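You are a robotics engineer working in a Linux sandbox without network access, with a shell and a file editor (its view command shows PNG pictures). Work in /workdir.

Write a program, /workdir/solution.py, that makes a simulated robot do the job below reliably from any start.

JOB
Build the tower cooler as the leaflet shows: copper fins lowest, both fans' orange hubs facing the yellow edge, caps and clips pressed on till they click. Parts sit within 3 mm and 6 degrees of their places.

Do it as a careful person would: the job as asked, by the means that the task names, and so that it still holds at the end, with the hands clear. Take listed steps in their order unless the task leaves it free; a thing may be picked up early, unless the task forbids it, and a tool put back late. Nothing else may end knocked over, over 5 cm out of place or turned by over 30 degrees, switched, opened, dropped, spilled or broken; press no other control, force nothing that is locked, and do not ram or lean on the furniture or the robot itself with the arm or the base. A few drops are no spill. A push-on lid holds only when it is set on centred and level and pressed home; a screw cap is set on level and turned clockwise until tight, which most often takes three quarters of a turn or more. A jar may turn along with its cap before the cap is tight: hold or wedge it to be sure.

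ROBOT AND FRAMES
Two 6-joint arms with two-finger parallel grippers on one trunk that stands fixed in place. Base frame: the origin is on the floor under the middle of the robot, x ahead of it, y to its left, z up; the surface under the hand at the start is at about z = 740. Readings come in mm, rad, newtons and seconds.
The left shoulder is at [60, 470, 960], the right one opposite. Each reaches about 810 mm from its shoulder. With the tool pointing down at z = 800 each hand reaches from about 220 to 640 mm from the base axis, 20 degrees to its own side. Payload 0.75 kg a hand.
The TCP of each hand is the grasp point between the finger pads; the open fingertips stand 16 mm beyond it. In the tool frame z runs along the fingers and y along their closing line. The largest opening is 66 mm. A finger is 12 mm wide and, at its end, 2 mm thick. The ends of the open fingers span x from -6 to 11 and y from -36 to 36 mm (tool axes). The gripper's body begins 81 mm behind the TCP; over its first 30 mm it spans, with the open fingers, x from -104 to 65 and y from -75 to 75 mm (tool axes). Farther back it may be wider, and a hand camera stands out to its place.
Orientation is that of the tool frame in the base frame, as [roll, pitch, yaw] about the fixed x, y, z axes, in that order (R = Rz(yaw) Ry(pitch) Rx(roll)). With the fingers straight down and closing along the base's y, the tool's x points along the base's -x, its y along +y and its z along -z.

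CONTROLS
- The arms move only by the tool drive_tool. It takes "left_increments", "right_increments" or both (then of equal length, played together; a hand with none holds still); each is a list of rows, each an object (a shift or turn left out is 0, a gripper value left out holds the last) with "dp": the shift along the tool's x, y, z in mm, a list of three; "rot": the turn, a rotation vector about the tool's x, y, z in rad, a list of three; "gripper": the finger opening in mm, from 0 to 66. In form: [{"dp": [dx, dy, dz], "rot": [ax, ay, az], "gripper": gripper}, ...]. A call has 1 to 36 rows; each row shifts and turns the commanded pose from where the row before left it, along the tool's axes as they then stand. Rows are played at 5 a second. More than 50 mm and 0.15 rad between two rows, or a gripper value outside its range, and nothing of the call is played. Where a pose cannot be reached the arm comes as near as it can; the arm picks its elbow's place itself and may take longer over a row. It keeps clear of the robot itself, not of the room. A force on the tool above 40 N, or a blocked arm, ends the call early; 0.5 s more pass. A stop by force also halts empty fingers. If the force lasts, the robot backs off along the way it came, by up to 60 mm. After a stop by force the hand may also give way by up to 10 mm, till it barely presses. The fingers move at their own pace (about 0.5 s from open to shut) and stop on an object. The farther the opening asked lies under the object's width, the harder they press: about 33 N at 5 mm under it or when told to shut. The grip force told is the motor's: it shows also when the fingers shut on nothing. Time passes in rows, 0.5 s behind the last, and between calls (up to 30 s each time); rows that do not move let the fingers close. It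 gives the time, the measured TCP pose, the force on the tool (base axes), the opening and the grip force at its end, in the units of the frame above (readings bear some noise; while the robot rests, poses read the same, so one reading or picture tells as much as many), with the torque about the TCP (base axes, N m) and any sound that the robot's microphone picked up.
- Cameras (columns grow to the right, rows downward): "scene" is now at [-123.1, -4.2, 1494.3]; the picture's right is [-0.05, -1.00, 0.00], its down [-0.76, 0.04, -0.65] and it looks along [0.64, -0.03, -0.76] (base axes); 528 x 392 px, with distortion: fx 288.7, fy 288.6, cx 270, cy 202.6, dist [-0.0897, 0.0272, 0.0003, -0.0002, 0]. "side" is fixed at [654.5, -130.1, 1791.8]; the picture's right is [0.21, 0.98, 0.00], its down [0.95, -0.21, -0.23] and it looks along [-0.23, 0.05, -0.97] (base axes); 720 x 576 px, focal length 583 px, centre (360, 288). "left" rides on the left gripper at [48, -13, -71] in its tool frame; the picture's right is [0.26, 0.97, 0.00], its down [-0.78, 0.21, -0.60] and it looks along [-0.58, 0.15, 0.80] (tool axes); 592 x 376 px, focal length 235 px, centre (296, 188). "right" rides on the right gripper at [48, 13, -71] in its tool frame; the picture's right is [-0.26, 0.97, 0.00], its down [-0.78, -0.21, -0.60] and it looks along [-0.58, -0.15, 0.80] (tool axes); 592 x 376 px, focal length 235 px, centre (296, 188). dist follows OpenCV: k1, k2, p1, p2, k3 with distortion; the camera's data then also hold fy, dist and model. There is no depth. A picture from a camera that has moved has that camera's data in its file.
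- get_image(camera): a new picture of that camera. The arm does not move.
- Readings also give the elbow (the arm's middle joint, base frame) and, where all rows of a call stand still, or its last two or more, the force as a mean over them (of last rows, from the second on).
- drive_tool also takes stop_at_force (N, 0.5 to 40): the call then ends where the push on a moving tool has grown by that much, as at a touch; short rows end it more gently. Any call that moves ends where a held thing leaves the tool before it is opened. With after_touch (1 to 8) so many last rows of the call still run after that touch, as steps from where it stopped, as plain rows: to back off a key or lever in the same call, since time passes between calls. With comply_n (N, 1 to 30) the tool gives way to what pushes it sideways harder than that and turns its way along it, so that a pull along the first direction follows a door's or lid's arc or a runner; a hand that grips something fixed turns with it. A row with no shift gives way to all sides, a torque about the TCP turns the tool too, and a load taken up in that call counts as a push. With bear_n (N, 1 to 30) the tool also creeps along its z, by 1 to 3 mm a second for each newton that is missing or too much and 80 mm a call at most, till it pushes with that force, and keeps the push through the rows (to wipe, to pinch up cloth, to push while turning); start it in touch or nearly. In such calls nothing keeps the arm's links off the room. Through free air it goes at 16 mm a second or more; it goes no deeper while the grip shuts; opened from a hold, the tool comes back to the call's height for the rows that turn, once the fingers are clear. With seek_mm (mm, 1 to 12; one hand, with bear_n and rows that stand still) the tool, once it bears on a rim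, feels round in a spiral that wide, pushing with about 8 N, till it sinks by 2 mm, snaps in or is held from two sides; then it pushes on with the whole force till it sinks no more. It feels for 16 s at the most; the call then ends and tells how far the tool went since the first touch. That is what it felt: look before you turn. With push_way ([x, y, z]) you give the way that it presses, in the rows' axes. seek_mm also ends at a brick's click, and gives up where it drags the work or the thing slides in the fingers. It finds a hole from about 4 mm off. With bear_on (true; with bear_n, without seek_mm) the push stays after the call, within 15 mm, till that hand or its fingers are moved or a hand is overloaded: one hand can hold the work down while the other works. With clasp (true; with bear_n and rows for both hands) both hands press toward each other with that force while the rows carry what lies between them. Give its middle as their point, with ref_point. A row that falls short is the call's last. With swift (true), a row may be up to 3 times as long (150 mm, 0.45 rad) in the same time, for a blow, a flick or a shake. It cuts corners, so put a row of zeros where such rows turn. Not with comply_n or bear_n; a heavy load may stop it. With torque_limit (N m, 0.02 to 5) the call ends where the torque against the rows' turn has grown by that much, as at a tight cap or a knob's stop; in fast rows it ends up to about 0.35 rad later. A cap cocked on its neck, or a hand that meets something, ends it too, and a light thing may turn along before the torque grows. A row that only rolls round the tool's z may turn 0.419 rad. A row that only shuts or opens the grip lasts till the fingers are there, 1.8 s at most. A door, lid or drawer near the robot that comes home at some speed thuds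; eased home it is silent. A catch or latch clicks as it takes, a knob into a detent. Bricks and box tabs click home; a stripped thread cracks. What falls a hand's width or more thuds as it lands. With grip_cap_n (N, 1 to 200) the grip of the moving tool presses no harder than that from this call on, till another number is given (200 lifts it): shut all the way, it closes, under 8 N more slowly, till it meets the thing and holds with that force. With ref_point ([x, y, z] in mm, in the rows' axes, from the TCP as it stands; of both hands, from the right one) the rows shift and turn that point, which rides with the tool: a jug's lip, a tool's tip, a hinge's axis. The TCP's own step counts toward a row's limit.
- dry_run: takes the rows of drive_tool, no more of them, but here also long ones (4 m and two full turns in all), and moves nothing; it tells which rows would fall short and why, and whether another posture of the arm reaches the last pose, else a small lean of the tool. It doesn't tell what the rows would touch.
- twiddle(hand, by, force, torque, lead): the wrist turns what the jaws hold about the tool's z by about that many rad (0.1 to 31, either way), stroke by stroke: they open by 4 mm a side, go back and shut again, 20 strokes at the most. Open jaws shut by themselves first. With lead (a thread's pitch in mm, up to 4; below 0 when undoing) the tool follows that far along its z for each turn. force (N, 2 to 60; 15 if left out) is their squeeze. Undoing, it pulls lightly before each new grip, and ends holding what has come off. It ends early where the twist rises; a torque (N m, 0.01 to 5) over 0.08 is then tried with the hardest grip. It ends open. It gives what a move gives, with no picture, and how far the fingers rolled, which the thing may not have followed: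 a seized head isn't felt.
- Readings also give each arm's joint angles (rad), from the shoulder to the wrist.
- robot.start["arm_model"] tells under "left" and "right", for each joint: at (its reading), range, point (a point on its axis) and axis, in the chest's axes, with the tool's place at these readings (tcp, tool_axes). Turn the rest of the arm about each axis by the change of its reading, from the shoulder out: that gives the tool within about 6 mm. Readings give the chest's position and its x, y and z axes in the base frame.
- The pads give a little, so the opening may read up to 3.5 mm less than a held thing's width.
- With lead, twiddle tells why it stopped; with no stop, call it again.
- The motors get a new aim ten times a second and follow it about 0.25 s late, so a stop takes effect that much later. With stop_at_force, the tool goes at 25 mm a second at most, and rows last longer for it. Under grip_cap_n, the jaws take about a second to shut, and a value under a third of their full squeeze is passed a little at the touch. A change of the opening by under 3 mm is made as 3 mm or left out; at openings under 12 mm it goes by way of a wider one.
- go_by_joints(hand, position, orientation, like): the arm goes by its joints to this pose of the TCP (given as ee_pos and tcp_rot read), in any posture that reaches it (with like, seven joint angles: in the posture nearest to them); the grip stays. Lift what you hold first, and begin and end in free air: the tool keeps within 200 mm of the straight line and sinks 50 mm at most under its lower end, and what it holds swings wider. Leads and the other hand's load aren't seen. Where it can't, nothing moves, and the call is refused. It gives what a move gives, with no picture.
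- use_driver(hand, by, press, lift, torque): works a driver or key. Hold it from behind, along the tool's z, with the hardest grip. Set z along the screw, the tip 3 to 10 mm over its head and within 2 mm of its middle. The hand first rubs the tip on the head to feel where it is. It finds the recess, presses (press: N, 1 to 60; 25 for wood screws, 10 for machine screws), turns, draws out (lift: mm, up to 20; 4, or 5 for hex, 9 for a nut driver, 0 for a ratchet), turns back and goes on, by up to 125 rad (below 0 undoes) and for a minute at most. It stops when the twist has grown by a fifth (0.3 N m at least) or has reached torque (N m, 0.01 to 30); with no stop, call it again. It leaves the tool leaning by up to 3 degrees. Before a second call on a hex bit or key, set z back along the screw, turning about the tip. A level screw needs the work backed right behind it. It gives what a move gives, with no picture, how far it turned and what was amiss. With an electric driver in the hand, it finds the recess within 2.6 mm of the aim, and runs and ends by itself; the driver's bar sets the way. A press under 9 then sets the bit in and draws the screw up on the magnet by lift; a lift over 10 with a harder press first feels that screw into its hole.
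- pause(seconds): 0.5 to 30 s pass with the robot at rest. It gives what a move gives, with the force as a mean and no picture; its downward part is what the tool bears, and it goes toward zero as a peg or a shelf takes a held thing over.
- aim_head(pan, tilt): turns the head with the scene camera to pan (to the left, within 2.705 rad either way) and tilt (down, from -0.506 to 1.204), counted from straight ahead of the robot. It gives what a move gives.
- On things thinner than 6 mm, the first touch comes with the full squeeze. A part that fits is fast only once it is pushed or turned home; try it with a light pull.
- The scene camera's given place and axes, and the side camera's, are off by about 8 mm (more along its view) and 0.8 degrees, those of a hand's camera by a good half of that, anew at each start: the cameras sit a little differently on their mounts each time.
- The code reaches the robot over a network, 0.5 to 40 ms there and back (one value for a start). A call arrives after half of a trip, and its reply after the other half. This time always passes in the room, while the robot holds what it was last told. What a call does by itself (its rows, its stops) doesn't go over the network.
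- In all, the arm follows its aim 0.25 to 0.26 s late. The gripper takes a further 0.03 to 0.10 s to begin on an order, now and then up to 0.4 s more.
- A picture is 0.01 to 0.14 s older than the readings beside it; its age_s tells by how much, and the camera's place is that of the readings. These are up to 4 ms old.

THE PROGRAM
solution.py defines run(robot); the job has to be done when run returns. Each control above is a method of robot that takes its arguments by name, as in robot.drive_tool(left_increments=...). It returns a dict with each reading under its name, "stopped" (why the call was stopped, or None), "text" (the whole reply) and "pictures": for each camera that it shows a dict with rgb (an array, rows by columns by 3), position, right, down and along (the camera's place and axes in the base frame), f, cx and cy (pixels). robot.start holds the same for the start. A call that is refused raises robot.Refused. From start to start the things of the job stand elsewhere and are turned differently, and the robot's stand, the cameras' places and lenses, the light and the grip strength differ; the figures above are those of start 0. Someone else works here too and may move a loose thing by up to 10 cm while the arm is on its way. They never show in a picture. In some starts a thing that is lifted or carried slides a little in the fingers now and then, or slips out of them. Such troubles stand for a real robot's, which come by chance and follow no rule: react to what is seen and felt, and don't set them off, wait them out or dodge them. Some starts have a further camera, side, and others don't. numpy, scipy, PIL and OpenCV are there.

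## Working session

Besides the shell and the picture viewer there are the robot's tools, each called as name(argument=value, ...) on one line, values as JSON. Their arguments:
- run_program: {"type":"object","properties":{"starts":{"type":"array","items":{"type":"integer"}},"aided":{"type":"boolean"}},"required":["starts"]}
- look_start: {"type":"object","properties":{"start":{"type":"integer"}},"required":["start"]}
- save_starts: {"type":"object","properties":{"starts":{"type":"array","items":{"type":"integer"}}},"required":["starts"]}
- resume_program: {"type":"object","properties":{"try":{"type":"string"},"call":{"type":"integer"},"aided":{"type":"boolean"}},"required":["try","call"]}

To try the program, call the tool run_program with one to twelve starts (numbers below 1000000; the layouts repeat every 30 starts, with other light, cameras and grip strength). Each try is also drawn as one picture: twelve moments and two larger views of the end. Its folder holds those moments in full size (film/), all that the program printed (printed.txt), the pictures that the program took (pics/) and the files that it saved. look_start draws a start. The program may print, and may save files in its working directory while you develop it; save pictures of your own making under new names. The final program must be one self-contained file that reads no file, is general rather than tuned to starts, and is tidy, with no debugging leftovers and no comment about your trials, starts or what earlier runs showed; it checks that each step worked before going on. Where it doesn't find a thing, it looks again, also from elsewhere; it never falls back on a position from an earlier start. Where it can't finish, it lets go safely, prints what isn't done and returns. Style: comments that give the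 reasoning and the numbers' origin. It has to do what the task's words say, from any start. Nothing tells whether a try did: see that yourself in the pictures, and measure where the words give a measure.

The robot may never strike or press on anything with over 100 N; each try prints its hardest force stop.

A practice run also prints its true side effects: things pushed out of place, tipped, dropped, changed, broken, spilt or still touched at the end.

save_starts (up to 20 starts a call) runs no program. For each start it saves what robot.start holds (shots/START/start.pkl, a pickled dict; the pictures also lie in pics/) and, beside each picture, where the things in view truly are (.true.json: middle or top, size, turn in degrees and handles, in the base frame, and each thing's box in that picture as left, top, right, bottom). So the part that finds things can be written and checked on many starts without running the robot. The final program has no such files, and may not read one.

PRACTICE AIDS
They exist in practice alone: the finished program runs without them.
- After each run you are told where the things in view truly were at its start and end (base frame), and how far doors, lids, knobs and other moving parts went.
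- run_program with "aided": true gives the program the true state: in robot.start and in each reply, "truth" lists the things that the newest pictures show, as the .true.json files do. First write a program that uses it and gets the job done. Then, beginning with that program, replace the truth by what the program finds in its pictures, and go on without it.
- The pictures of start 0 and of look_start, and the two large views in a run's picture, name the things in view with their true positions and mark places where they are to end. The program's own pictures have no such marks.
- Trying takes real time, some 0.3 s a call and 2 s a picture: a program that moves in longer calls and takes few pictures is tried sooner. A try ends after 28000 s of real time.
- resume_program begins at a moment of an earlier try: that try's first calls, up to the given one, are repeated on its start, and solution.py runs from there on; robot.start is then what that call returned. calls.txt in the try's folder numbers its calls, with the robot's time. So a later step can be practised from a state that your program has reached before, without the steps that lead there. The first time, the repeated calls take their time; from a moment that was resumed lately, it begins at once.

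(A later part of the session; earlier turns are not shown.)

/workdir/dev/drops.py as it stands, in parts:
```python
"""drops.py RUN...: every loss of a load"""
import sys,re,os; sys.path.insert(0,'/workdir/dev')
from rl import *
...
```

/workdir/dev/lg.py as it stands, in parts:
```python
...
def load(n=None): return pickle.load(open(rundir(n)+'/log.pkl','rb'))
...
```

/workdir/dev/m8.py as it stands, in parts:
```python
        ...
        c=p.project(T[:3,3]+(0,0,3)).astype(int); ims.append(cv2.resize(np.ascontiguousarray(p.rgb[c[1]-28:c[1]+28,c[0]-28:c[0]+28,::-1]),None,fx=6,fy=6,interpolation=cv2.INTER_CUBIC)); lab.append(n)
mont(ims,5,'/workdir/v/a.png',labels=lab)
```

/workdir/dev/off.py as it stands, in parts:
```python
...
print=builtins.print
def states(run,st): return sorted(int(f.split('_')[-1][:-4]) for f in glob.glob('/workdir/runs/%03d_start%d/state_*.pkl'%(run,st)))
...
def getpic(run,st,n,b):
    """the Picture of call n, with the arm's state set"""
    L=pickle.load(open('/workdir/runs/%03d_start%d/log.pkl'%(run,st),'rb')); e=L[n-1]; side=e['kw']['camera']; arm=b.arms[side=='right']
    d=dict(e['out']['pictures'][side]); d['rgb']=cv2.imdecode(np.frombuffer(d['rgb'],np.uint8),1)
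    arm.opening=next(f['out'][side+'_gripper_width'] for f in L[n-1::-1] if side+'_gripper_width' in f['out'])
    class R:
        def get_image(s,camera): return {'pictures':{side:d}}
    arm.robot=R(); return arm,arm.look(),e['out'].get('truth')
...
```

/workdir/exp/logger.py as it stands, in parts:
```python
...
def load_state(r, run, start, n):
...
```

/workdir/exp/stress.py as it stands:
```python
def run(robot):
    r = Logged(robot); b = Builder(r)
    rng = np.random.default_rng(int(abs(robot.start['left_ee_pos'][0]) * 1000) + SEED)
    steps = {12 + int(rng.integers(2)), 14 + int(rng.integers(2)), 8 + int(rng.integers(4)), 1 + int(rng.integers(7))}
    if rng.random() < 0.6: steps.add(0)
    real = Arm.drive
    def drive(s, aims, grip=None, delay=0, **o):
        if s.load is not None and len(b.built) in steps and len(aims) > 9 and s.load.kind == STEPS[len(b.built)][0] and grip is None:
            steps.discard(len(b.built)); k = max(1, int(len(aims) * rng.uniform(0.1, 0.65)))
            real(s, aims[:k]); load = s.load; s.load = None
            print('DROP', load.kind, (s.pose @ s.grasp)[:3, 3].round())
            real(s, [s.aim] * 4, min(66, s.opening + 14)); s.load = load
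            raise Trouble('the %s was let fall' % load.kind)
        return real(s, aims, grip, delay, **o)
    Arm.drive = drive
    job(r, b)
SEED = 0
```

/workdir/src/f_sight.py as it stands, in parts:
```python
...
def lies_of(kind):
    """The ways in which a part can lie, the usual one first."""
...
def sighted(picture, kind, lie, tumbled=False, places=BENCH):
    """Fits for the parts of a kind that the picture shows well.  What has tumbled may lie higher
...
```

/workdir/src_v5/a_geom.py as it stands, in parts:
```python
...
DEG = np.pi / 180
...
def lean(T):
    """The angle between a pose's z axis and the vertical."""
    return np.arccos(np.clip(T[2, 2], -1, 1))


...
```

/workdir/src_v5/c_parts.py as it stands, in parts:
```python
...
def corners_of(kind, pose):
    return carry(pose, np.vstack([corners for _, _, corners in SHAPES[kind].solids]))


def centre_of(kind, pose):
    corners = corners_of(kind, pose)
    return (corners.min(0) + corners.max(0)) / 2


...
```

run_program(starts=[0,1,2,3,4,5,6,7,8,9], aided=true)

```text
start 0: the program ran to its end; ended at 989 s after 700 calls; force stops 0; side effects: none; picture: runs/041_start0/film.png
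truly, at the start (base frame, mm): cooler core middle [403.0, -77.0, 796.0], turned -84.0 degrees; fan cradle middle [518.0, -254.0, 751.0], turned -66.0 degrees; copper fin pack middle [432.0, 110.0, 759.0], turned -79.0 degrees; copper fin pack middle [485.0, 231.0, 759.0], turned -79.0 degrees; aluminium fin pack middle [338.0, 202.0, 759.0], turned -79.0 degrees; aluminium fin pack middle [506.0, 125.0, 759.0], turned -79.0 degrees; aluminium fin pack middle [359.0, 96.0, 759.0], turned -79.0 degrees; aluminium fin pack middle [411.0, 216.0, 759.0], turned -79.0 degrees; top cover middle [566.0, -87.0, 744.0], turned 158.0 degrees; cooler fan middle [311.0, -354.0, 780.0], turned -81.0 degrees; cooler fan middle [697.0, -383.0, 780.0], turned -149.0 degrees; pipe cap middle [460.0, -477.0, 754.0], turned -30.0 degrees; pipe cap middle [699.0, -233.0, 746.0], turned 47.0 degrees; pipe cap middle [387.0, -494.0, 746.0], turned -125.0 degrees; pipe cap middle [360.0, -434.0, 746.0], turned -169.0 degrees; fan clip middle [461.0, -392.0, 754.0], turned 172.0 degrees
truly, at the end (base frame, mm): cooler core middle [329.0, -29.0, 796.0], turned -84.0 degrees; fan cradle middle [329.0, -30.0, 779.0], turned -84.0 degrees; copper fin pack middle [328.0, -29.0, 788.0], turned -84.0 degrees; copper fin pack middle [329.0, -29.0, 797.0], turned -84.0 degrees; aluminium fin pack middle [329.0, -29.0, 814.0], turned -84.0 degrees; aluminium fin pack middle [329.0, -29.0, 822.0], turned -84.0 degrees; aluminium fin pack middle [329.0, -29.0, 805.0], turned -84.0 degrees; aluminium fin pack middle [329.0, -29.0, 830.0], turned -84.0 degrees; top cover middle [328.0, -29.0, 839.0], turned -84.0 degrees; cooler fan middle [293.0, -33.0, 817.0], turned -84.0 degrees; cooler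 fan middle [363.0, -26.0, 817.0], turned -84.0 degrees; pipe cap middle [315.0, -13.0, 850.0], turned 39.0 degrees; pipe cap middle [342.0, -45.0, 850.0], turned 84.0 degrees; pipe cap middle [318.0, -47.0, 850.0], turned -73.0 degrees; pipe cap middle [339.0, -11.0, 850.0], turned -133.0 degrees; fan clip middle [325.0, 5.0, 856.0], turned 96.0 degrees
53 Once more, as the core is not where it was.
87 DROP cradle [ 450. -158.  881.]
88 Once more, as the cradle was let fall.
176 DROP aluminium [359.  86. 879.]
177 Once more, as the aluminium was let fall.
383 DROP cap [ 392. -494.  853.]
384 Once more, as the cap was let fall.
528 DROP fan [ 648. -312.  885.]
529 Once more, as the fan was let fall.
587 DROP clip [ 477. -393.  869.]
588 Once more, as the clip was let fall.
700 built 16 cpu 72

start 1: the program ran to its end; ended at 174 s after 112 calls; force stops 0; side effects: none; picture: runs/041_start1/film.png
truly, at the start (base frame, mm): cooler core middle [597.0, -41.0, 796.0], turned 175.0 degrees; fan cradle middle [335.0, -31.0, 751.0], turned 8.0 degrees; copper fin pack middle [442.0, 138.0, 759.0], turned -76.0 degrees; copper fin pack middle [489.0, 261.0, 759.0], turned -76.0 degrees; aluminium fin pack middle [343.0, 225.0, 759.0], turned -76.0 degrees; aluminium fin pack middle [515.0, 156.0, 759.0], turned -76.0 degrees; aluminium fin pack middle [369.0, 120.0, 759.0], turned -76.0 degrees; aluminium fin pack middle [416.0, 243.0, 759.0], turned -76.0 degrees; top cover middle [463.0, 16.0, 744.0], turned 15.0 degrees; cooler fan middle [469.0, -147.0, 780.0], turned -164.0 degrees; cooler fan middle [338.0, -442.0, 780.0], turned -17.0 degrees; pipe cap middle [590.0, -176.0, 746.0], turned -111.0 degrees; pipe cap middle [558.0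, -265.0, 746.0], turned 145.0 degrees; pipe cap middle [497.0, -221.0, 746.0], turned -50.0 degrees; pipe cap middle [660.0, -212.0, 746.0], turned 79.0 degrees; fan clip middle [313.0, -286.0, 754.0], turned 38.0 degrees
truly, at the end (base frame, mm): cooler core middle [597.0, -41.0, 796.0], turned 175.0 degrees; fan cradle middle [335.0, -31.0, 751.0], turned 8.0 degrees; copper fin pack middle [442.0, 138.0, 759.0], turned -76.0 degrees; copper fin pack middle [489.0, 261.0, 759.0], turned -76.0 degrees; aluminium fin pack middle [343.0, 225.0, 759.0], turned -76.0 degrees; aluminium fin pack middle [515.0, 156.0, 759.0], turned -76.0 degrees; aluminium fin pack middle [369.0, 120.0, 759.0], turned -76.0 degrees; aluminium fin pack middle [416.0, 243.0, 759.0], turned -76.0 degrees; top cover middle [341.0, -159.0, 744.0], turned 60.0 degrees; cooler fan middle [500.0, -312.0, 780.0], turned -160.0 degrees; cooler fan middle [338.0, -442.0, 780.0], turned -17.0 degrees; pipe cap middle [589.0, -178.0, 746.0], turned -68.0 degrees; pipe cap middle [558.0, -265.0, 746.0], turned 145.0 degrees; pipe cap middle [497.0, -221.0, 746.0], turned -50.0 degrees; pipe cap middle [660.0, -212.0, 746.0], turned 79.0 degrees; fan clip middle [313.0, -286.0, 754.0], turned 38.0 degrees
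99 Once more, as the right arm stopped in row 7 (right hand): the held thing left the tool.
106 Once more, as no way to set the cap aside.
106 Once more, as no way to set the cap aside.
106 Once more, as no way to set the cap aside.
106 Once more, as no way to set the cap aside.
106 Once more, as no way to set the cap aside.
106 Once more, as no way to set the cap aside.
106 Once more, as no way to set the cap aside.
106 Once more, as no way to set the cap aside.
106 Once more, as no way to set the cap aside.
106 Once more, as no way to set the cap aside.
106 Once more, as no way to set the cap aside.
106 FAIL the cradle could not be put on
112 built 0 cpu 33

start 2: the program ran to its end; ended at 714 s after 459 calls; force stops 0; side effects: none; picture: runs/041_start2/film.png
truly, at the start (base frame, mm): cooler core middle [501.0, 58.0, 796.0], turned 112.0 degrees; fan cradle middle [476.0, -90.0, 751.0], turned -92.0 degrees; copper fin pack middle [491.0, 247.0, 759.0], turned -83.0 degrees; copper fin pack middle [552.0, 363.0, 759.0], turned -83.0 degrees; aluminium fin pack middle [403.0, 345.0, 759.0], turned -83.0 degrees; aluminium fin pack middle [565.0, 256.0, 759.0], turned -83.0 degrees; aluminium fin pack middle [416.0, 238.0, 759.0], turned -83.0 degrees; aluminium fin pack middle [478.0, 354.0, 759.0], turned -83.0 degrees; top cover middle [671.0, -101.0, 744.0], turned 107.0 degrees; cooler fan middle [551.0, -282.0, 780.0], turned 92.0 degrees; cooler fan middle [327.0, -76.0, 780.0], turned 156.0 degrees; pipe cap middle [279.0, 77.0, 746.0], turned -111.0 degrees; pipe cap middle [335.0, -256.0, 746.0], turned 106.0 degrees; pipe cap middle [345.0, -206.0, 746.0], turned 73.0 degrees; pipe cap middle [614.0, -88.0, 746.0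], turned 170.0 degrees; fan clip middle [681.0, -242.0, 746.0], turned -162.0 degrees
truly, at the end (base frame, mm): cooler core middle [356.0, -6.0, 796.0], turned 170.0 degrees; fan cradle middle [356.0, -5.0, 779.0], turned 170.0 degrees; copper fin pack middle [356.0, -5.0, 788.0], turned -11.0 degrees; copper fin pack middle [356.0, -6.0, 797.0], turned -11.0 degrees; aluminium fin pack middle [356.0, -6.0, 822.0], turned -10.0 degrees; aluminium fin pack middle [356.0, -6.0, 814.0], turned -10.0 degrees; aluminium fin pack middle [356.0, -5.0, 805.0], turned -10.0 degrees; aluminium fin pack middle [356.0, -6.0, 831.0], turned -10.0 degrees; top cover middle [621.0, -134.0, 744.0], turned 91.0 degrees; cooler fan middle [402.0, -130.0, 780.0], turned 20.0 degrees; cooler fan middle [293.0, -180.0, 780.0], turned -100.0 degrees; pipe cap middle [279.0, 77.0, 746.0], turned -111.0 degrees; pipe cap middle [335.0, -256.0, 746.0], turned 106.0 degrees; pipe cap middle [345.0, -206.0, 746.0], turned 73.0 degrees; pipe cap middle [593.0, -96.0, 746.0], turned 159.0 degrees; fan clip middle [681.0, -242.0, 746.0], turned -162.0 degrees
70 DROP cradle [472. -91. 815.]
71 Once more, as the cradle was let fall.
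389 DROP aluminium [479. 358. 864.]
390 Once more, as the aluminium was let fall.
447 Once more, as the cover is not where it was.
453 Once more, as no way to set the cap aside.
453 Once more, as no way to set the cap aside.
453 Once more, as no way to set the cap aside.
453 Once more, as no way to set the cap aside.
453 Once more, as no way to set the cap aside.
453 Once more, as no way to set the cap aside.
453 Once more, as no way to set the cap aside.
453 Once more, as no way to set the cap aside.
453 Once more, as no way to set the cap aside.
453 Once more, as no way to set the cap aside.
453 Once more, as no way to set the cap aside.
453 FAIL the cover could not be put on
459 built 7 cpu 69

start 3: the program ran to its end; ended at 1398 s after 1005 calls; force stops 0; side effects: none; picture: runs/041_start3/film.png
truly, at the start (base frame, mm): cooler core middle [586.0, 35.0, 796.0], turned 95.0 degrees; fan cradle middle [440.0, -36.0, 751.0], turned 67.0 degrees; copper fin pack middle [464.0, 210.0, 759.0], turned -81.0 degrees; copper fin pack middle [522.0, 328.0, 759.0], turned -81.0 degrees; aluminium fin pack middle [374.0, 305.0, 759.0], turned -81.0 degrees; aluminium fin pack middle [538.0, 221.0, 759.0], turned -81.0 degrees; aluminium fin pack middle [390.0, 198.0, 759.0], turned -81.0 degrees; aluminium fin pack middle [448.0, 316.0, 759.0], turned -81.0 degrees; top cover middle [577.0, -125.0, 744.0], turned -114.0 degrees; cooler fan middle [347.0, -157.0, 780.0], turned -87.0 degrees; cooler fan middle [570.0, -364.0, 780.0], turned -15.0 degrees; pipe cap middle [514.0, -148.0, 746.0], turned -174.0 degrees; pipe cap middle [640.0, -230.0, 746.0], turned 138.0 degrees; pipe cap middle [564.0, -120.0, 754.0], turned 49.0 degrees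; pipe cap middle [643.0, -275.0, 746.0], turned 112.0 degrees; fan clip middle [559.0, -263.0, 746.0], turned -12.0 degrees
truly, at the end (base frame, mm): cooler core middle [331.0, 5.0, 796.0], turned 91.0 degrees; fan cradle middle [331.0, 5.0, 779.0], turned 90.0 degrees; copper fin pack middle [331.0, 5.0, 788.0], turned -90.0 degrees; copper fin pack middle [332.0, 5.0, 797.0], turned -89.0 degrees; aluminium fin pack middle [331.0, 4.0, 814.0], turned -89.0 degrees; aluminium fin pack middle [332.0, 4.0, 822.0], turned -89.0 degrees; aluminium fin pack middle [331.0, 5.0, 805.0], turned -89.0 degrees; aluminium fin pack middle [331.0, 5.0, 830.0], turned -89.0 degrees; top cover middle [332.0, 5.0, 839.0], turned -89.0 degrees; cooler fan middle [296.0, 5.0, 817.0], turned 90.0 degrees; cooler fan middle [367.0, 5.0, 817.0], turned 90.0 degrees; pipe cap middle [343.0, 22.0, 850.0], turned -148.0 degrees; pipe cap middle [319.0, 22.0, 850.0], turned 170.0 degrees; pipe cap middle [344.0, -12.0, 850.0], turned 79.0 degrees; pipe cap middle [320.0, -12.0, 850.0], turned 152.0 degrees; fan clip middle [324.0, 38.0, 870.0], turned 89.0 degrees
121 Once more, as something lies where the cradle was to go.
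183 Once more, as the core is not where it was.
496 DROP aluminium [444. 319. 836.]
497 Once more, as the aluminium was let fall.
606 DROP cap [ 482. -104.  880.]
607 Once more, as the cap was let fall.
701 DROP fan [ 565. -326.  882.]
702 Once more, as the fan was let fall.
845 DROP clip [ 462. -169.  917.]
846 Once more, as the clip was let fall.
998 A clip is on its rod but does not click.
1005 built 16 cpu 94

start 4: the program ran to its end; ended at 381 s after 183 calls; force stops 0; side effects: none; picture: runs/041_start4/film.png
truly, at the start (base frame, mm): cooler core middle [495.0, 22.0, 796.0], turned -87.0 degrees; fan cradle middle [338.0, -137.0, 751.0], turned -112.0 degrees; copper fin pack middle [390.0, 202.0, 759.0], turned -119.0 degrees; copper fin pack middle [507.0, 261.0, 759.0], turned -119.0 degrees; aluminium fin pack middle [376.0, 333.0, 759.0], turned -119.0 degrees; aluminium fin pack middle [456.0, 166.0, 759.0], turned -119.0 degrees; aluminium fin pack middle [324.0, 238.0, 759.0], turned -119.0 degrees; aluminium fin pack middle [442.0, 297.0, 759.0], turned -119.0 degrees; top cover middle [504.0, -113.0, 744.0], turned -67.0 degrees; cooler fan middle [649.0, -337.0, 780.0], turned -100.0 degrees; cooler fan middle [593.0, -251.0, 780.0], turned -174.0 degrees; pipe cap middle [652.0, -176.0, 746.0], turned 163.0 degrees; pipe cap middle [524.0, -331.0, 746.0], turned 13.0 degrees; pipe cap middle [589.0, -162.0, 746.0], turned -89.0 degrees; pipe cap middle [379.0, -7.0, 746.0], turned -31.0 degrees; fan clip middle [467.0, -199.0, 746.0], turned -93.0 degrees
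truly, at the end (base frame, mm): cooler core middle [495.0, 22.0, 796.0], turned -87.0 degrees; fan cradle middle [298.0, -190.0, 756.0], turned -147.0 degrees; copper fin pack middle [390.0, 202.0, 759.0], turned -119.0 degrees; copper fin pack middle [507.0, 261.0, 759.0], turned -119.0 degrees; aluminium fin pack middle [376.0, 333.0, 759.0], turned -119.0 degrees; aluminium fin pack middle [456.0, 166.0, 759.0], turned -119.0 degrees; aluminium fin pack middle [324.0, 238.0, 759.0], turned -119.0 degrees; aluminium fin pack middle [442.0, 297.0, 759.0], turned -119.0 degrees; top cover middle [504.0, -113.0, 744.0], turned -67.0 degrees; cooler fan middle [649.0, -337.0, 780.0], turned -100.0 degrees; cooler fan middle [593.0, -251.0, 780.0], turned -174.0 degrees; pipe cap middle [652.0, -176.0, 746.0], turned 163.0 degrees; pipe cap middle [524.0, -331.0, 746.0], turned 13.0 degrees; pipe cap middle [589.0, -162.0, 746.0], turned -89.0 degrees; pipe cap middle [379.0, -7.0, 746.0], turned -31.0 degrees; fan clip middle [467.0, -199.0, 746.0], turned -93.0 degrees
62 DROP cradle [ 298. -209.  885.]
63 Once more, as the cradle was let fall.
177 FAIL a cradle cannot be found
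183 built 0 cpu 123

start 5: the program ran to its end; ended at 1191 s after 847 calls; force stops 0; side effects: none; picture: runs/041_start5/film.png
truly, at the start (base frame, mm): cooler core middle [383.0, 85.0, 796.0], turned -90.0 degrees; fan cradle middle [318.0, -66.0, 751.0], turned -96.0 degrees; copper fin pack middle [508.0, 258.0, 759.0], turned -84.0 degrees; copper fin pack middle [572.0, 373.0, 759.0], turned -84.0 degrees; aluminium fin pack middle [422.0, 358.0, 759.0], turned -84.0 degrees; aluminium fin pack middle [582.0, 266.0, 759.0], turned -84.0 degrees; aluminium fin pack middle [433.0, 250.0, 759.0], turned -84.0 degrees; aluminium fin pack middle [497.0, 365.0, 759.0], turned -84.0 degrees; top cover middle [272.0, -222.0, 744.0], turned -114.0 degrees; cooler fan middle [522.0, -267.0, 780.0], turned -87.0 degrees; cooler fan middle [536.0, -180.0, 780.0], turned 165.0 degrees; pipe cap middle [603.0, -40.0, 746.0], turned -95.0 degrees; pipe cap middle [438.0, -17.0, 746.0], turned -9.0 degrees; pipe cap middle [561.0, 52.0, 746.0], turned 78.0 degrees; pipe cap middle [437.0, -49.0, 746.0], turned -7.0 degrees; fan clip middle [298.0, -185.0, 752.0], turned 68.0 degrees
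truly, at the end (base frame, mm): cooler core middle [330.0, 13.0, 796.0], turned -97.0 degrees; fan cradle middle [330.0, 14.0, 779.0], turned -98.0 degrees; copper fin pack middle [331.0, 13.0, 788.0], turned -97.0 degrees; copper fin pack middle [330.0, 13.0, 797.0], turned -97.0 degrees; aluminium fin pack middle [330.0, 13.0, 822.0], turned -97.0 degrees; aluminium fin pack middle [330.0, 13.0, 814.0], turned -97.0 degrees; aluminium fin pack middle [331.0, 13.0, 805.0], turned -97.0 degrees; aluminium fin pack middle [330.0, 13.0, 830.0], turned -97.0 degrees; top cover middle [330.0, 14.0, 839.0], turned -97.0 degrees; cooler fan middle [365.0, 9.0, 817.0], turned -98.0 degrees; cooler fan middle [296.0, 18.0, 817.0], turned -98.0 degrees; pipe cap middle [340.0, -5.0, 850.0], turned -22.0 degrees; pipe cap middle [316.0, -2.0, 850.0], turned 13.0 degrees; pipe cap middle [344.0, 28.0, 850.0], turned -7.0 degrees; pipe cap middle [321.0, 31.0, 850.0], turned 17.0 degrees; fan clip middle [335.0, 47.0, 856.0], turned -97.0 degrees
66 DROP cradle [317. -72. 849.]
67 Once more, as the cradle was let fall.
225 Once more, as the cradle does not go onto the rods.
357 DROP aluminium [391. 158. 882.]
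358 Once more, as the aluminium was let fall.
562 DROP cap [422.  -0. 886.]
563 Once more, as the cap was let fall.
688 DROP fan [ 515. -271.  847.]
689 Once more, as the fan was let fall.
746 DROP clip [402. -82. 893.]
747 Once more, as the clip was let fall.
847 built 16 cpu 101

start 6: the program ran to its end; ended at 1271 s after 863 calls; force stops 0; side effects: none; picture: runs/041_start6/film.png
truly, at the start (base frame, mm): cooler core middle [439.0, 14.0, 796.0], turned 80.0 degrees; fan cradle middle [419.0, -142.0, 751.0], turned -96.0 degrees; copper fin pack middle [545.0, 190.0, 759.0], turned -73.0 degrees; copper fin pack middle [585.0, 315.0, 759.0], turned -73.0 degrees; aluminium fin pack middle [441.0, 271.0, 759.0], turned -73.0 degrees; aluminium fin pack middle [616.0, 212.0, 759.0], turned -73.0 degrees; aluminium fin pack middle [473.0, 168.0, 759.0], turned -73.0 degrees; aluminium fin pack middle [513.0, 293.0, 759.0], turned -73.0 degrees; top cover middle [594.0, 48.0, 744.0], turned -30.0 degrees; cooler fan middle [554.0, -203.0, 780.0], turned -101.0 degrees; cooler fan middle [650.0, -189.0, 780.0], turned 124.0 degrees; pipe cap middle [302.0, -39.0, 746.0], turned -46.0 degrees; pipe cap middle [634.0, -103.0, 746.0], turned 31.0 degrees; pipe cap middle [341.0, 51.0, 746.0], turned -31.0 degrees; pipe cap middle [697.0, -268.0, 746.0], turned 132.0 degrees; fan clip middle [349.0, -356.0, 746.0], turned 70.0 degrees
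truly, at the end (base frame, mm): cooler core middle [337.0, 3.0, 796.0], turned 82.0 degrees; fan cradle middle [337.0, 3.0, 779.0], turned -97.0 degrees; copper fin pack middle [337.0, 3.0, 788.0], turned -97.0 degrees; copper fin pack middle [337.0, 3.0, 797.0], turned -97.0 degrees; aluminium fin pack middle [337.0, 3.0, 814.0], turned -98.0 degrees; aluminium fin pack middle [338.0, 3.0, 830.0], turned -98.0 degrees; aluminium fin pack middle [337.0, 3.0, 805.0], turned -98.0 degrees; aluminium fin pack middle [338.0, 3.0, 822.0], turned -98.0 degrees; top cover middle [338.0, 3.0, 839.0], turned -98.0 degrees; cooler fan middle [372.0, -1.0, 817.0], turned 83.0 degrees; cooler fan middle [302.0, 7.0, 817.0], turned 83.0 degrees; pipe cap middle [352.0, 18.0, 850.0], turned -52.0 degrees; pipe cap middle [328.0, 22.0, 850.0], turned 86.0 degrees; pipe cap middle [347.0, -15.0, 850.0], turned -50.0 degrees; pipe cap middle [323.0, -12.0, 850.0], turned -158.0 degrees; fan clip middle [342.0, 37.0, 856.0], turned -98.0 degrees
223 DROP copper [459. 127. 881.]
224 Once more, as the copper was let fall.
233 Once more, as the copper is not where it was.
269 Once more, as the left arm stopped in row 10 (left hand): the held thing left the tool.
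413 Once more, as something lies where the cover was to go.
505 DROP cap [ 596. -134.  881.]
506 Once more, as the cap was let fall.
524 Once more, as the right arm stopped in row 6 (right hand): the held thing left the tool.
631 DROP fan [411. -81. 884.]
632 Once more, as the fan was let fall.
652 Once more, as the right arm cannot reach a pose.
798 Once more, as the fingers met something beside the clip.
810 Once more, as the right arm stopped in row 5 (right hand): the held thing left the tool.
863 built 16 cpu 91

start 7: the program ran to its end; ended at 1162 s after 830 calls; force stops 0; side effects: none; picture: runs/041_start7/film.png
truly, at the start (base frame, mm): cooler core middle [494.0, -109.0, 796.0], turned -91.0 degrees; fan cradle middle [314.0, 47.0, 751.0], turned 180.0 degrees; copper fin pack middle [527.0, 93.0, 759.0], turned -76.0 degrees; copper fin pack middle [574.0, 216.0, 759.0], turned -76.0 degrees; aluminium fin pack middle [428.0, 180.0, 759.0], turned -76.0 degrees; aluminium fin pack middle [600.0, 111.0, 759.0], turned -76.0 degrees; aluminium fin pack middle [455.0, 75.0, 759.0], turned -76.0 degrees; aluminium fin pack middle [501.0, 198.0, 759.0], turned -76.0 degrees; top cover middle [657.0, -224.0, 744.0], turned 43.0 degrees; cooler fan middle [731.0, -374.0, 780.0], turned 166.0 degrees; cooler fan middle [645.0, -412.0, 780.0], turned -85.0 degrees; pipe cap middle [373.0, -137.0, 746.0], turned 79.0 degrees; pipe cap middle [490.0, -202.0, 746.0], turned -6.0 degrees; pipe cap middle [581.0, -322.0, 746.0], turned -14.0 degrees; pipe cap middle [422.0, -297.0, 754.0], turned -78.0 degrees; fan clip middle [648.0, -95.0, 746.0], turned -152.0 degrees
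truly, at the end (base frame, mm): cooler core middle [337.0, -8.0, 796.0], turned -104.0 degrees; fan cradle middle [337.0, -8.0, 779.0], turned -103.0 degrees; copper fin pack middle [338.0, -8.0, 797.0], turned -103.0 degrees; copper fin pack middle [338.0, -8.0, 788.0], turned -103.0 degrees; aluminium fin pack middle [338.0, -8.0, 814.0], turned -103.0 degrees; aluminium fin pack middle [337.0, -8.0, 830.0], turned -104.0 degrees; aluminium fin pack middle [338.0, -8.0, 805.0], turned -103.0 degrees; aluminium fin pack middle [337.0, -8.0, 822.0], turned -104.0 degrees; top cover middle [337.0, -8.0, 839.0], turned 77.0 degrees; cooler fan middle [372.0, -16.0, 817.0], turned -103.0 degrees; cooler fan middle [303.0, 0.0, 817.0], turned -103.0 degrees; pipe cap middle [345.0, -27.0, 850.0], turned 44.0 degrees; pipe cap middle [322.0, -22.0, 850.0], turned 25.0 degrees; pipe cap middle [330.0, 11.0, 850.0], turned 32.0 degrees; pipe cap middle [353.0, 6.0, 850.0], turned -48.0 degrees; fan clip middle [329.0, -41.0, 856.0], turned 77.0 degrees
63 DROP cradle [ 519. -204.  883.]
64 Once more, as the cradle was let fall.
344 DROP aluminium [408. 153. 881.]
345 Once more, as the aluminium was let fall.
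497 DROP cap [ 350. -237.  827.]
498 Once more, as the cap was let fall.
583 DROP fan [ 624. -411.  872.]
584 Once more, as the fan was let fall.
757 DROP clip [ 555. -156.  889.]
758 Once more, as the clip was let fall.
830 built 16 cpu 83

start 8: the program ran to its end; ended at 1275 s after 867 calls; force stops 0; side effects: none; picture: runs/041_start8/film.png
truly, at the start (base frame, mm): cooler core middle [499.0, -94.0, 796.0], turned -165.0 degrees; fan cradle middle [407.0, -229.0, 751.0], turned -94.0 degrees; copper fin pack middle [448.0, 112.0, 759.0], turned -68.0 degrees; copper fin pack middle [478.0, 240.0, 759.0], turned -68.0 degrees; aluminium fin pack middle [339.0, 184.0, 759.0], turned -68.0 degrees; aluminium fin pack middle [518.0, 140.0, 759.0], turned -68.0 degrees; aluminium fin pack middle [379.0, 84.0, 759.0], turned -68.0 degrees; aluminium fin pack middle [408.0, 212.0, 759.0], turned -68.0 degrees; top cover middle [261.0, -344.0, 744.0], turned -7.0 degrees; cooler fan middle [522.0, -231.0, 780.0], turned 152.0 degrees; cooler fan middle [531.0, -347.0, 780.0], turned -67.0 degrees; pipe cap middle [453.0, -480.0, 746.0], turned -171.0 degrees; pipe cap middle [645.0, -362.0, 746.0], turned 119.0 degrees; pipe cap middle [360.0, -74.0, 746.0], turned -41.0 degrees; pipe cap middle [570.0, -415.0, 746.0], turned 88.0 degrees; fan clip middle [381.0, -302.0, 750.0], turned 90.0 degrees
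truly, at the end (base frame, mm): cooler core middle [309.0, -35.0, 796.0], turned -160.0 degrees; fan cradle middle [309.0, -35.0, 779.0], turned -159.0 degrees; copper fin pack middle [308.0, -36.0, 788.0], turned 21.0 degrees; copper fin pack middle [308.0, -36.0, 797.0], turned 21.0 degrees; aluminium fin pack middle [309.0, -35.0, 814.0], turned 21.0 degrees; aluminium fin pack middle [308.0, -35.0, 830.0], turned -160.0 degrees; aluminium fin pack middle [309.0, -35.0, 805.0], turned 21.0 degrees; aluminium fin pack middle [308.0, -35.0, 822.0], turned 21.0 degrees; top cover middle [309.0, -35.0, 839.0], turned 20.0 degrees; cooler fan middle [296.0, -2.0, 817.0], turned -159.0 degrees; cooler fan middle [321.0, -68.0, 817.0], turned -159.0 degrees; pipe cap middle [289.0, -30.0, 850.0], turned -103.0 degrees; pipe cap middle [297.0, -52.0, 850.0], turned 170.0 degrees; pipe cap middle [321.0, -18.0, 850.0], turned -22.0 degrees; pipe cap middle [329.0, -40.0, 850.0], turned 157.0 degrees; fan clip middle [341.0, -23.0, 856.0], turned 20.0 degrees
114 DROP cradle [ 416. -230.  791.]
115 Once more, as the cradle was let fall.
372 Once more, as the left arm stopped in row 5 (left hand): the held thing left the tool.
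558 DROP cap [ 469. -425.  879.]
559 Once more, as the cap was let fall.
700 DROP fan [ 533. -348.  819.]
701 Once more, as the fan was let fall.
754 Once more, as the fingers met something beside the clip.
811 DROP clip [ 304. -201.  887.]
812 Once more, as the clip was let fall.
867 built 16 cpu 96

start 9: the program ran to its end; ended at 1148 s after 820 calls; force stops 0; side effects: none; picture: runs/041_start9/film.png
truly, at the start (base frame, mm): cooler core middle [500.0, -85.0, 796.0], turned -90.0 degrees; fan cradle middle [491.0, -239.0, 751.0], turned -80.0 degrees; copper fin pack middle [511.0, 110.0, 759.0], turned -88.0 degrees; copper fin pack middle [582.0, 221.0, 759.0], turned -88.0 degrees; aluminium fin pack middle [433.0, 216.0, 759.0], turned -88.0 degrees; aluminium fin pack middle [586.0, 113.0, 759.0], turned -88.0 degrees; aluminium fin pack middle [436.0, 108.0, 759.0], turned -88.0 degrees; aluminium fin pack middle [508.0, 218.0, 759.0], turned -88.0 degrees; top cover middle [624.0, -63.0, 744.0], turned 154.0 degrees; cooler fan middle [312.0, -463.0, 780.0], turned -164.0 degrees; cooler fan middle [650.0, -480.0, 780.0], turned 24.0 degrees; pipe cap middle [374.0, -245.0, 746.0], turned -12.0 degrees; pipe cap middle [629.0, -202.0, 746.0], turned -164.0 degrees; pipe cap middle [460.0, 12.0, 746.0], turned 133.0 degrees; pipe cap middle [300.0, -240.0, 746.0], turned -120.0 degrees; fan clip middle [536.0, -363.0, 746.0], turned -176.0 degrees
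truly, at the end (base frame, mm): cooler core middle [328.0, -4.0, 796.0], turned -96.0 degrees; fan cradle middle [328.0, -3.0, 779.0], turned -95.0 degrees; copper fin pack middle [328.0, -3.0, 788.0], turned -96.0 degrees; copper fin pack middle [328.0, -3.0, 797.0], turned -96.0 degrees; aluminium fin pack middle [328.0, -3.0, 814.0], turned -96.0 degrees; aluminium fin pack middle [328.0, -3.0, 830.0], turned -96.0 degrees; aluminium fin pack middle [328.0, -3.0, 805.0], turned -96.0 degrees; aluminium fin pack middle [328.0, -3.0, 822.0], turned -96.0 degrees; top cover middle [328.0, -3.0, 839.0], turned 84.0 degrees; cooler fan middle [293.0, 0.0, 817.0], turned -95.0 degrees; cooler fan middle [363.0, -6.0, 817.0], turned -96.0 degrees; pipe cap middle [314.0, -19.0, 850.0], turned 16.0 degrees; pipe cap middle [338.0, -22.0, 850.0], turned -128.0 degrees; pipe cap middle [341.0, 12.0, 850.0], turned 115.0 degrees; pipe cap middle [317.0, 14.0, 850.0], turned -112.0 degrees; fan clip middle [331.0, 30.0, 856.0], turned -96.0 degrees
331 DROP aluminium [430. 214. 866.]
332 Once more, as the aluminium was let fall.
546 DROP cap [ 624. -210.  816.]
547 Once more, as the cap was let fall.
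591 DROP fan [ 306. -467.  794.]
592 Once more, as the fan was let fall.
744 DROP clip [462. -50. 937.]
745 Once more, as the clip was let fall.
820 built 16 cpu 83
```

```bash
cd /workdir; sed -n '/^  5[0-9] /,$p' runs/041_start1/debug.txt | cut -c1-170 | head -60; echo; grep -A14 "^ 44[0-9] " runs/041_start2/debug.txt | cut -c1-170 | head -24
```

```text
  50    survey core [596.5  -40.13 739.05] 0 1.35 0.0
  50    survey cradle [334.61 -29.89 739.83] 0 0.81 0.0
  50    survey cover [461.71  16.17 739.93] 0 1.96 0.0
  50    survey copper [487.4  260.94 755.33] 0 1.59 0.0
  50    survey copper [440.72 138.51 755.17] 0 1.01 0.0
  50    survey aluminium [513.09 156.09 755.21] 0 1.22 0.0
  50    survey aluminium [414.73 243.12 755.46] 0 1.21 0.0
  50    survey aluminium [367.81 120.9  755.2 ] 0 1.2 0.0
  50    survey aluminium [341.91 225.79 755.39] 0 0.81 0.0
  50    survey fan [ 468.55 -146.48  739.77] 0 1.69 -2.2
  50    survey fan [ 338.09 -439.38  740.22] 0 0.8 -0.5
  50    survey clip [ 545.63 -434.06  746.14] 97 1.69 0.0
  50    survey clip [ 303.23 -292.48  753.85] 94 1.09 0.0
  50    survey cap [ 588.39 -174.99  740.77] 0 1.75 0.0
  50    survey cap [ 659.02 -210.85  739.97] 0 1.5 0.0
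  50    survey cap [ 496.19 -220.06  740.2 ] 0 1.25 0.0
  50    survey cap [ 556.77 -263.94  740.54] 0 1.25 0.0
  50   survey 16 []
  50   STEP 0 cradle
  50 route 2400 -> 294 [('r', array([ 479., -134.]))]
  53    measure cover 0.97 205 [ 0.14  0.07 -0.76 -0.04  0.06  0.14] [1. 1.]
  55    measure cover 0.85 192 [-0.08  0.18  0.21 -0.    0.01  0.02] [1.   0.89]
  59    pick cover right pitch 15 skew 0 miss [0.47 0.84 0.5 ] width 42.9 44.1 33.6
  61    load cover 0.8 187 [ 0.07 -0.05  0.8  -0.22 -0.11  0.12]
  63    load cover 0.8 187 [-0.07  0.02 -0.03  0.3   0.09  0.12]
  65    put miss [-0.05  1.05 -0.01]
  69    measure cover 0.88 190 [-0.05 -0.27 -0.04  0.03  0.02  0.34] [1.   0.89]
  71    measure fan 0.97 186 [ 0.08 -0.18 -0.84 -0.05 -0.1  -0.05] [0.82 0.78]
  73    measure fan 0.99 128 [-0.05  0.03  0.27  0.04  0.13  0.03] [1.   0.68]
  77    pick fan right pitch 0 skew 0 miss [-1.61  0.13 -0.58] width 24.1 25 32.9
  79    load fan 0.99 102 [ 1.23  0.3   0.23  0.2  -0.61  0.04]
  81    load fan 0.99 102 [-0.06 -0.12  0.02 -0.09  0.05 -0.  ]
  83    put miss [ 0.21 -0.72 -0.3 ]
  87    measure fan 0.99 124 [ 1.05 -0.15 -0.96  0.   -0.08 -0.26] [1.   0.68]
  89    heights [0.83, 0.83, 0.61] 0
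  89    measure cap 0.83 77 [ 0.04 -0.04 -0.05 -0.13  0.26  0.  ] 
  91    heights [0.89, 0.9, 0.47] 0
  91    measure cap 0.89 77 [ 0.41  0.25 -0.02 -0.05  0.12  0.01] 
  96    pick cap right pitch 8 skew 0 miss [-0.11 -0.4   1.98] width 10.7 12 33.2
  98    load cap 0.91 26 [ 0.76 -0.05  0.68  0.07  0.6  -0.03]
  99    heard: thud
  99 Once more, as the right arm stopped in row 7 (right hand): the held thing left the tool.
 106    examine cap [544.14 -35.83 758.86] 0 [(0.8, True), (0.8, True), (0.8, True)] 0.0
 106 route 2400 -> 244 [('r', array([ 479., -134.]))]
 106 Once more, as no way to set the cap aside.
 106 route 2400 -> 244 [('r', array([ 479., -134.]))]
 106 Once more, as no way to set the cap aside.
 106 route 2400 -> 244 [('r', array([ 479., -134.]))]
 106 Once more, as no way to set the cap aside.
 106 route 2400 -> 244 [('r', array([ 479., -134.]))]
 106 Once more, as no way to set the cap aside.
 106 route 2400 -> 244 [('r', array([ 479., -134.]))]
 106 Once more, as no way to set the cap aside.
 106 route 2400 -> 244 [('r', array([ 479., -134.]))]
 106 Once more, as no way to set the cap aside.
 106 route 2400 -> 244 [('r', array([ 479., -134.]))]
 106 Once more, as no way to set the cap aside.
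 106 route 2400 -> 244 [('r', array([ 479., -134.]))]
 106 Once more, as no way to set the cap aside.
 106 route 2400 -> 244 [('r', array([ 479., -134.]))]

 447    measure cover 0.43 216 [-5.88 19.27  0.52 -0.05 -0.04 35.19] [0.96 0.97]
 447 Once more, as the cover is not where it was.
 453    examine cover [ 620.42 -131.49  742.83] 0 [(0.97, True), (0.96, True), (0.94, True)] 0.0
 453 Once more, as no way to set the cap aside.
 453 Once more, as no way to set the cap aside.
 453 Once more, as no way to set the cap aside.
 453 Once more, as no way to set the cap aside.
 453 Once more, as no way to set the cap aside.
 453 Once more, as no way to set the cap aside.
 453 Once more, as no way to set the cap aside.
 453 Once more, as no way to set the cap aside.
 453 Once more, as no way to set the cap aside.
 453 Once more, as no way to set the cap aside.
 453 Once more, as no way to set the cap aside.
 453 FAIL the cover could not be put on
 459 built 7 cpu 69
```

```bash
cd /workdir; cat src/k_site.py | cut -c1-200
```

```text
# ======================================================================================
# The building site.  The core weighs more than a hand can lift and often stands beyond an
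# upright hand's reach, so it is slid.  That takes about 22 N, which these soft arms can give
# only straight toward or away from their shoulders: the way is a zigzag of such legs.
# ======================================================================================
CORE_WEIGHT, FRICTION = 30.0, 0.85      # N, and on the mat; both from pulls with and without a lift
RELAY = 25          # the cost of setting a part down on the way, in degrees of pitch
PULL = 50.0         # the core creeps through the pads, so it is gripped afresh after this far
LEG = 12            # and that of one leg of sliding


def site_cost(arms, place, yaw):
    """What building at this place costs in pitched grips and in passing parts between the hands."""
    def pitches(arm):
        way = place[:2] - arm.shoulder[:2]
        along, across = np.abs(turn(z=-yaw)[:2, :2] @ unit(way)) + 1e-3
        excess = norm(way) - (REACH - 28)
        needed = np.maximum([excess / along, (excess + 35 * across) / along, excess + 21, (excess + 34 * along) / across], 0) / 3.4
        return np.where(needed > max(GENTLE) - 4, 150, needed * (1, 1, 2, 2))      # plates, fans, caps, clips

    left, right = map(pitches, arms)
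    # The packs lie on the left and the rest on the right, but a clip changes hands to be turned upright.
    return (6 * min(left[0], right[0] + RELAY) + np.minimum(right, left + RELAY)[:3] @ (2, 2, 4)
            + 2 * min(left[3], right[3] + RELAY) + max(320 - place[0], 0))


def easiest_lift(way, T):
    """Whatever part of a pull runs along the pads hangs on their friction, and so does a lift; but
    a lift lessens the pull.  Returns the best lift and the friction that is needed then."""
    drag = FRICTION ** 2 * (1 - (way @ T[:3, 1]) ** 2)
    return max(8.0, CORE_WEIGHT * drag / (1 + drag)), CORE_WEIGHT * np.sqrt(drag / (1 + drag))


class Hauler(Handler):
    def route(self):
        """The best legs (arm, place) for the core."""
        core, movable = self.core, [p for p in self.loose if p.kind not in ("copper", "aluminium")]
        outline = carry(turn(z=heading(core.pose)), ground_points("core", np.eye(4)))
        room = self.room(but=movable + [core])
        marks = sum(footprint(p.kind, p.pose, 24 if p.kind == "fan" else 16) * (1 << k) for k, p in enumerate(movable)) + np.zeros(GRID, int)
        least = min(9, room[cells(core.pose[:3, 3] + outline)].min())

        @functools.lru_cache(None)
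        def node(x, y):
            under = cells(np.array([x, y, 0]) + outline)
            return room[under].min() >= least, np.bitwise_or.reduce(marks[under]), site_cost(self.arms, np.array([x, y]), heading(core.pose))

        def key(place):
            return tuple((np.rint(place[:2] / 6) * 6).tolist())

        start = core.pose[:3, 3]
        front, cheapest, best = [(0, start, 0, [])], {}, (node(*key(start))[2] - 10, [])
        for _ in range(7):
            following = []
            for spent, place, touched, legs in front:
                for arm in self.arms:
                    way = (place - arm.shoulder) * (1, 1, 0)
                    if norm(way) > 725 or (legs and legs[-1][0] is arm):
                        continue
                    for distances in (np.arange(-10, -260, -10), np.arange(10, min(90, 690 - norm(way)), 10)):
                        swept = touched
                        for distance in distances:
                            there = place + unit(way) * distance
                            free, mark, cost = node(*key(there))
                            swept |= int(mark)
                            if not free:
                                break
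                            total = spent + LEG + abs(distance) / 20 + RELAY * (swept.bit_count() - touched.bit_count())
                            if total < cheapest.get((key(there), arm), np.inf) and total < best[0]:
                                cheapest[key(there), arm] = total
                                following.append((total, there, swept, legs + [(arm, there)]))
                                best = min(best, (total + cost, legs + [(arm, there)]), key=lambda item: item[0])
            front = [item for item in following if item[0] == cheapest[key(item[1]), item[3][-1][0]]]
        print("route %.0f -> %.0f" % (node(*key(start))[2], best[0]), [(a.side[0], p[:2].round()) for a, p in best[1]])
        return best[1]

    def swept(self, legs):
        """The grid cells that the core passes on these legs."""
        swept, places = NOWHERE, [self.core.pose[:3, 3]] + [place for _, place in legs]
        for a, b in zip(places, places[1:]):
            for place in np.linspace(a, b, int(norm(b - a) / 10) + 2):
                swept = swept | footprint("core", shift(*place - places[0]) @ self.core.pose, 12)
        return swept

    def haul(self, arm, grip, place):
        """Slide the core toward a place on the line through the arm's shoulder."""
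        core = self.core
        self.reach_for(arm, core, grip, above=ROD_TOP - 15)
        self.mat |= footprint("core", core.pose, 12)
        T, lead = arm.pose, arm.aim - arm.q
        way = unit((core.pose[:3, 3] - arm.shoulder) * (1, 1, 0))
        distance = np.clip((place - core.pose[:3, 3]) @ way, -PULL, PULL)
        lift = easiest_lift(way, T)[0]
        force = 0.85 * FRICTION * (CORE_WEIGHT - lift) * np.sign(distance) * way + lift * UP
        with contextlib.suppress(Trouble):      # if it slips, it has got some of the way, and the next look tells how far
            arm.drive([arm.q + lead + arm.strain(arm.q, lift * UP)] * 2)
            asked = 0.0
            for _ in range(3):
                gone = (arm.pose - T)[:3, 3] @ way
                if abs(distance - gone) < 3 or abs(asked - gone) > 35 or abs(arm.opening - grip.hold.width) > 4:
                    break
                marks = np.linspace(asked, asked + distance - gone, 9)[1:]
                arm.drive([q + lead + arm.strain(q, force) for q in (arm.joints_for(shift(*way * mark) @ T) for mark in marks)])
                asked = marks[-1]
        with contextlib.suppress(Trouble):
            arm.drive([arm.q + lead] * 2)       # slacken first, or the hand would spring off
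        slid = (arm.pose - T)[:3, 3] * (1, 1, 0)
        print("   hauled", round(distance), slid.round(), "lift %.0f" % lift, "width", arm.opening)
        arm.set_grip(min(grip.opening, arm.opening + grip.hold.spare))
        arm.move(arm.drawn_in(shift(z=ROD_TOP) @ arm.pose), pace=15)
        # If it slipped in the fingers, it has come only part of the way.
        core.pose, picture = shift(*slid) @ core.pose, self.look(arm)
        if not self.measure(picture, core, 15, (-12, -6, 0, 6, 12), least=0.65):
            core.pose = shift(*-slid / 2) @ core.pose
            if not self.measure(picture, core, 15 + norm(slid) / 2, range(-30, 31, 6), least=0.6):
                raise self.lose(core)

    def site_core(self):
        """Clear the way and slide the core, leg by leg, until no further leg would pay."""
        legs = []
        for _ in range(50):
            legs = legs or self.route()
            if not legs:
                break
            (arm, place), swept = legs[0], self.swept(legs)
            blockers = [p for p in self.loose if p.kind not in ("copper", "aluminium") and (footprint(p.kind, p.pose) & swept).any()]
            slide = place - self.core.pose[:3, 3]
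            slide, room, options = slide * min(1, PULL / norm(slide)), self.room([self.core]), []
            for cost, grip, near in self.picks(arm, self.core, limit=40):
                T, point = self.core.pose @ grip.tool, carry(self.core.pose, grip.hold.frame[:3, 3])
                passed = [self.in_the_way(shift(*slide * share) @ T, grip.opening, self.core, 6) for share in (0.5, 1)]
                # A pull that misses the middle of the core turns it, and a corner may swing into something.
                after = pushed("core", self.core.pose, point, slide)
                cost += 150 * abs(offset(self.core.pose, after)[5]) + 50 * (room[cells(corners_of("core", after))].min() < 2)
                if can_work(arm, shift(*slide) @ T, 25) and None not in passed:
                    near = set(near).union(*passed) - set(blockers)
                    options.append((cost + 0.06 * easiest_lift(unit(slide), T)[1] ** 2 + 80 * len(near), grip, list(near)))
            if not options:
                print("no grip on the core")
                break
            _, grip, near = min(options, key=lambda option: option[0])
            if blockers + near:
                self.set_aside((blockers + near)[0], swept)
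            else:
                self.haul(arm, grip, place)
                legs = legs[1:] if norm((self.core.pose[:3, 3] - place)[:2]) < 12 else []
        self.sited = True
```

```bash
cd /workdir; sed -n '/DROP/,$p' runs/041_start4/debug.txt | cut -c1-170 | head -30; cat > /tmp/t6.py <<'E'
import sys; sys.path.insert(0,'/workdir/dev')
from off import *
run,st=int(sys.argv[1]),int(sys.argv[2]); ns=[int(a) for a in sys.argv[3:]]
L=pickle.load(open('/workdir/runs/%03d_start%d/log.pkl'%(run,st),'rb'))
ims=[]
for n in ns:
    e=next(e for e in L if e['n']>=n and e['name']=='get_image')
    d=list(e['out']['pictures'].values())[0]; im=cv2.imdecode(np.frombuffer(d['rgb'],np.uint8),1)[:,:,::-1].copy()
    cv2.putText(im,str(e['n']),(5,20),0,0.6,(0,255,255),2); ims.append(im)
ims+=[ims[0]*0]*(len(ims)%2)
cv2.imwrite('/workdir/v/a.png',np.vstack([np.hstack(ims[i:i+2]) for i in range(0,len(ims),2)]))
E
cp /tmp/t6.py dev/show.py; python dev/show.py 41 4 65 68 70 72
```

```text
  62 DROP cradle [ 298. -209.  885.]
  63    heard: thud
  63 Once more, as the cradle was let fall.
  70    examine cradle [ 295.56 -194.75  750.11] 171 [(0.87, True), (0.88, True), (0.87, True)] 0.0
  76    examine cradle [ 294.3  -195.21  749.81] 169 [(0.84, False), (0.87, True), (0.87, True)] 0.0
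  82    examine cradle [ 282.33 -152.97  789.95] 90 [(0.86, True)] 0.0
 139    examine cradle [666.42 128.31 759.31] 154 [(0.74, True)] 0.0
 148    examine cradle [ 337.31 -532.1   808.91] 99 [(0.75, True)] 0.0
 167    examine cradle [334.19 320.55 793.79] 75 [(0.82, True)] 0.0
 177 FAIL a cradle cannot be found
 183 built 0 cpu 123
```

View /workdir/v/a.png

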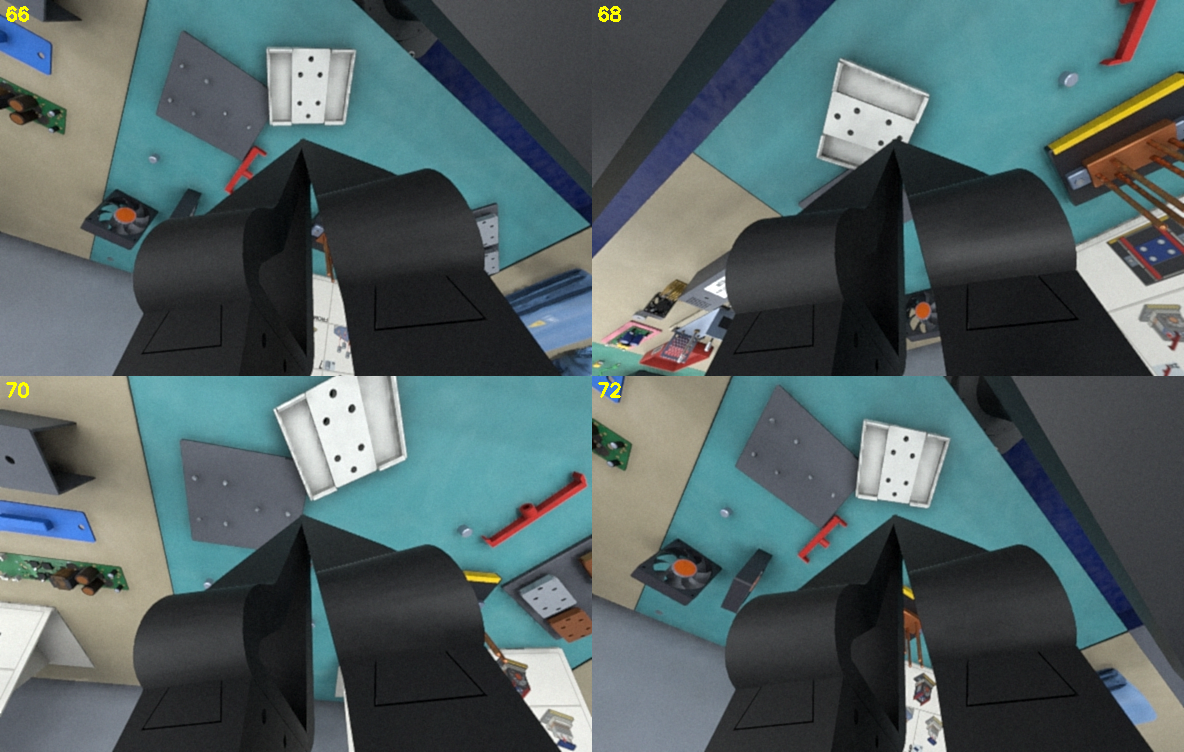

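```bash
cd /workdir; cat > /tmp/t7.py <<'E'
import sys; sys.path.insert(0,'/workdir/dev')
from off import *
b=load_state(None,41,4,states(41,4)[-1])
for n in (66,72):
  arm,pic,tr=getpic(41,4,n,b)
  for k,lie in enumerate(lies_of('cradle')):
    for tumbled in (False,True):
        t=time.time()
        for f in sighted(pic,'cradle',lie,tumbled): print(n,k,tumbled,round(f.share,2),round(f.seen),centre_of('cradle',f.pose).round(),round(lean(f.pose)/DEG),corners_of('cradle',f.pose)[:,2].min().round())
print([t for t in tr if 'cradle' in t['name']][0])
E
python /tmp/t7.py | cut -c1-300; grep -n "cradle" src/c_parts.py | cut -c1-160
```

```text
66 0 False 0.82 316 [ 295. -193.  754.] 3 739.0
66 0 True 0.82 315 [ 295. -193.  754.] 5 737.0
66 1 False 0.82 112 [ 295. -193.  755.] 176 740.0
66 1 True 0.87 130 [ 297. -194.  748.] 171 727.0
72 0 False 0.82 316 [ 295. -193.  754.] 3 739.0
72 0 True 0.81 345 [ 295. -194.  757.] 7 738.0
72 1 False 0.8 112 [ 297. -194.  745.] 176 730.0
72 1 True 0.84 130 [ 297. -194.  747.] 173 727.0
{'name': 'fan cradle', 'centre': [298.0, -190.0, 756.0], 'size': [88.0, 102.0, 22.0], 'yaw': -147.0, 'tilt': 5, 'foot_top_z': [740.0, 771.0]}
8:BLOCK_TOP = 28.0        # the cradle sits on the core's copper block
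9:CRADLE_DECK = 16.0      # the fin packs sit on the cradle's deck
38:def cradle_shape():
79:SHAPES = {"core": core_shape(), "cradle": cradle_shape(), "copper": plate_shape(2.3), "aluminium": plate_shape(2.3),
```

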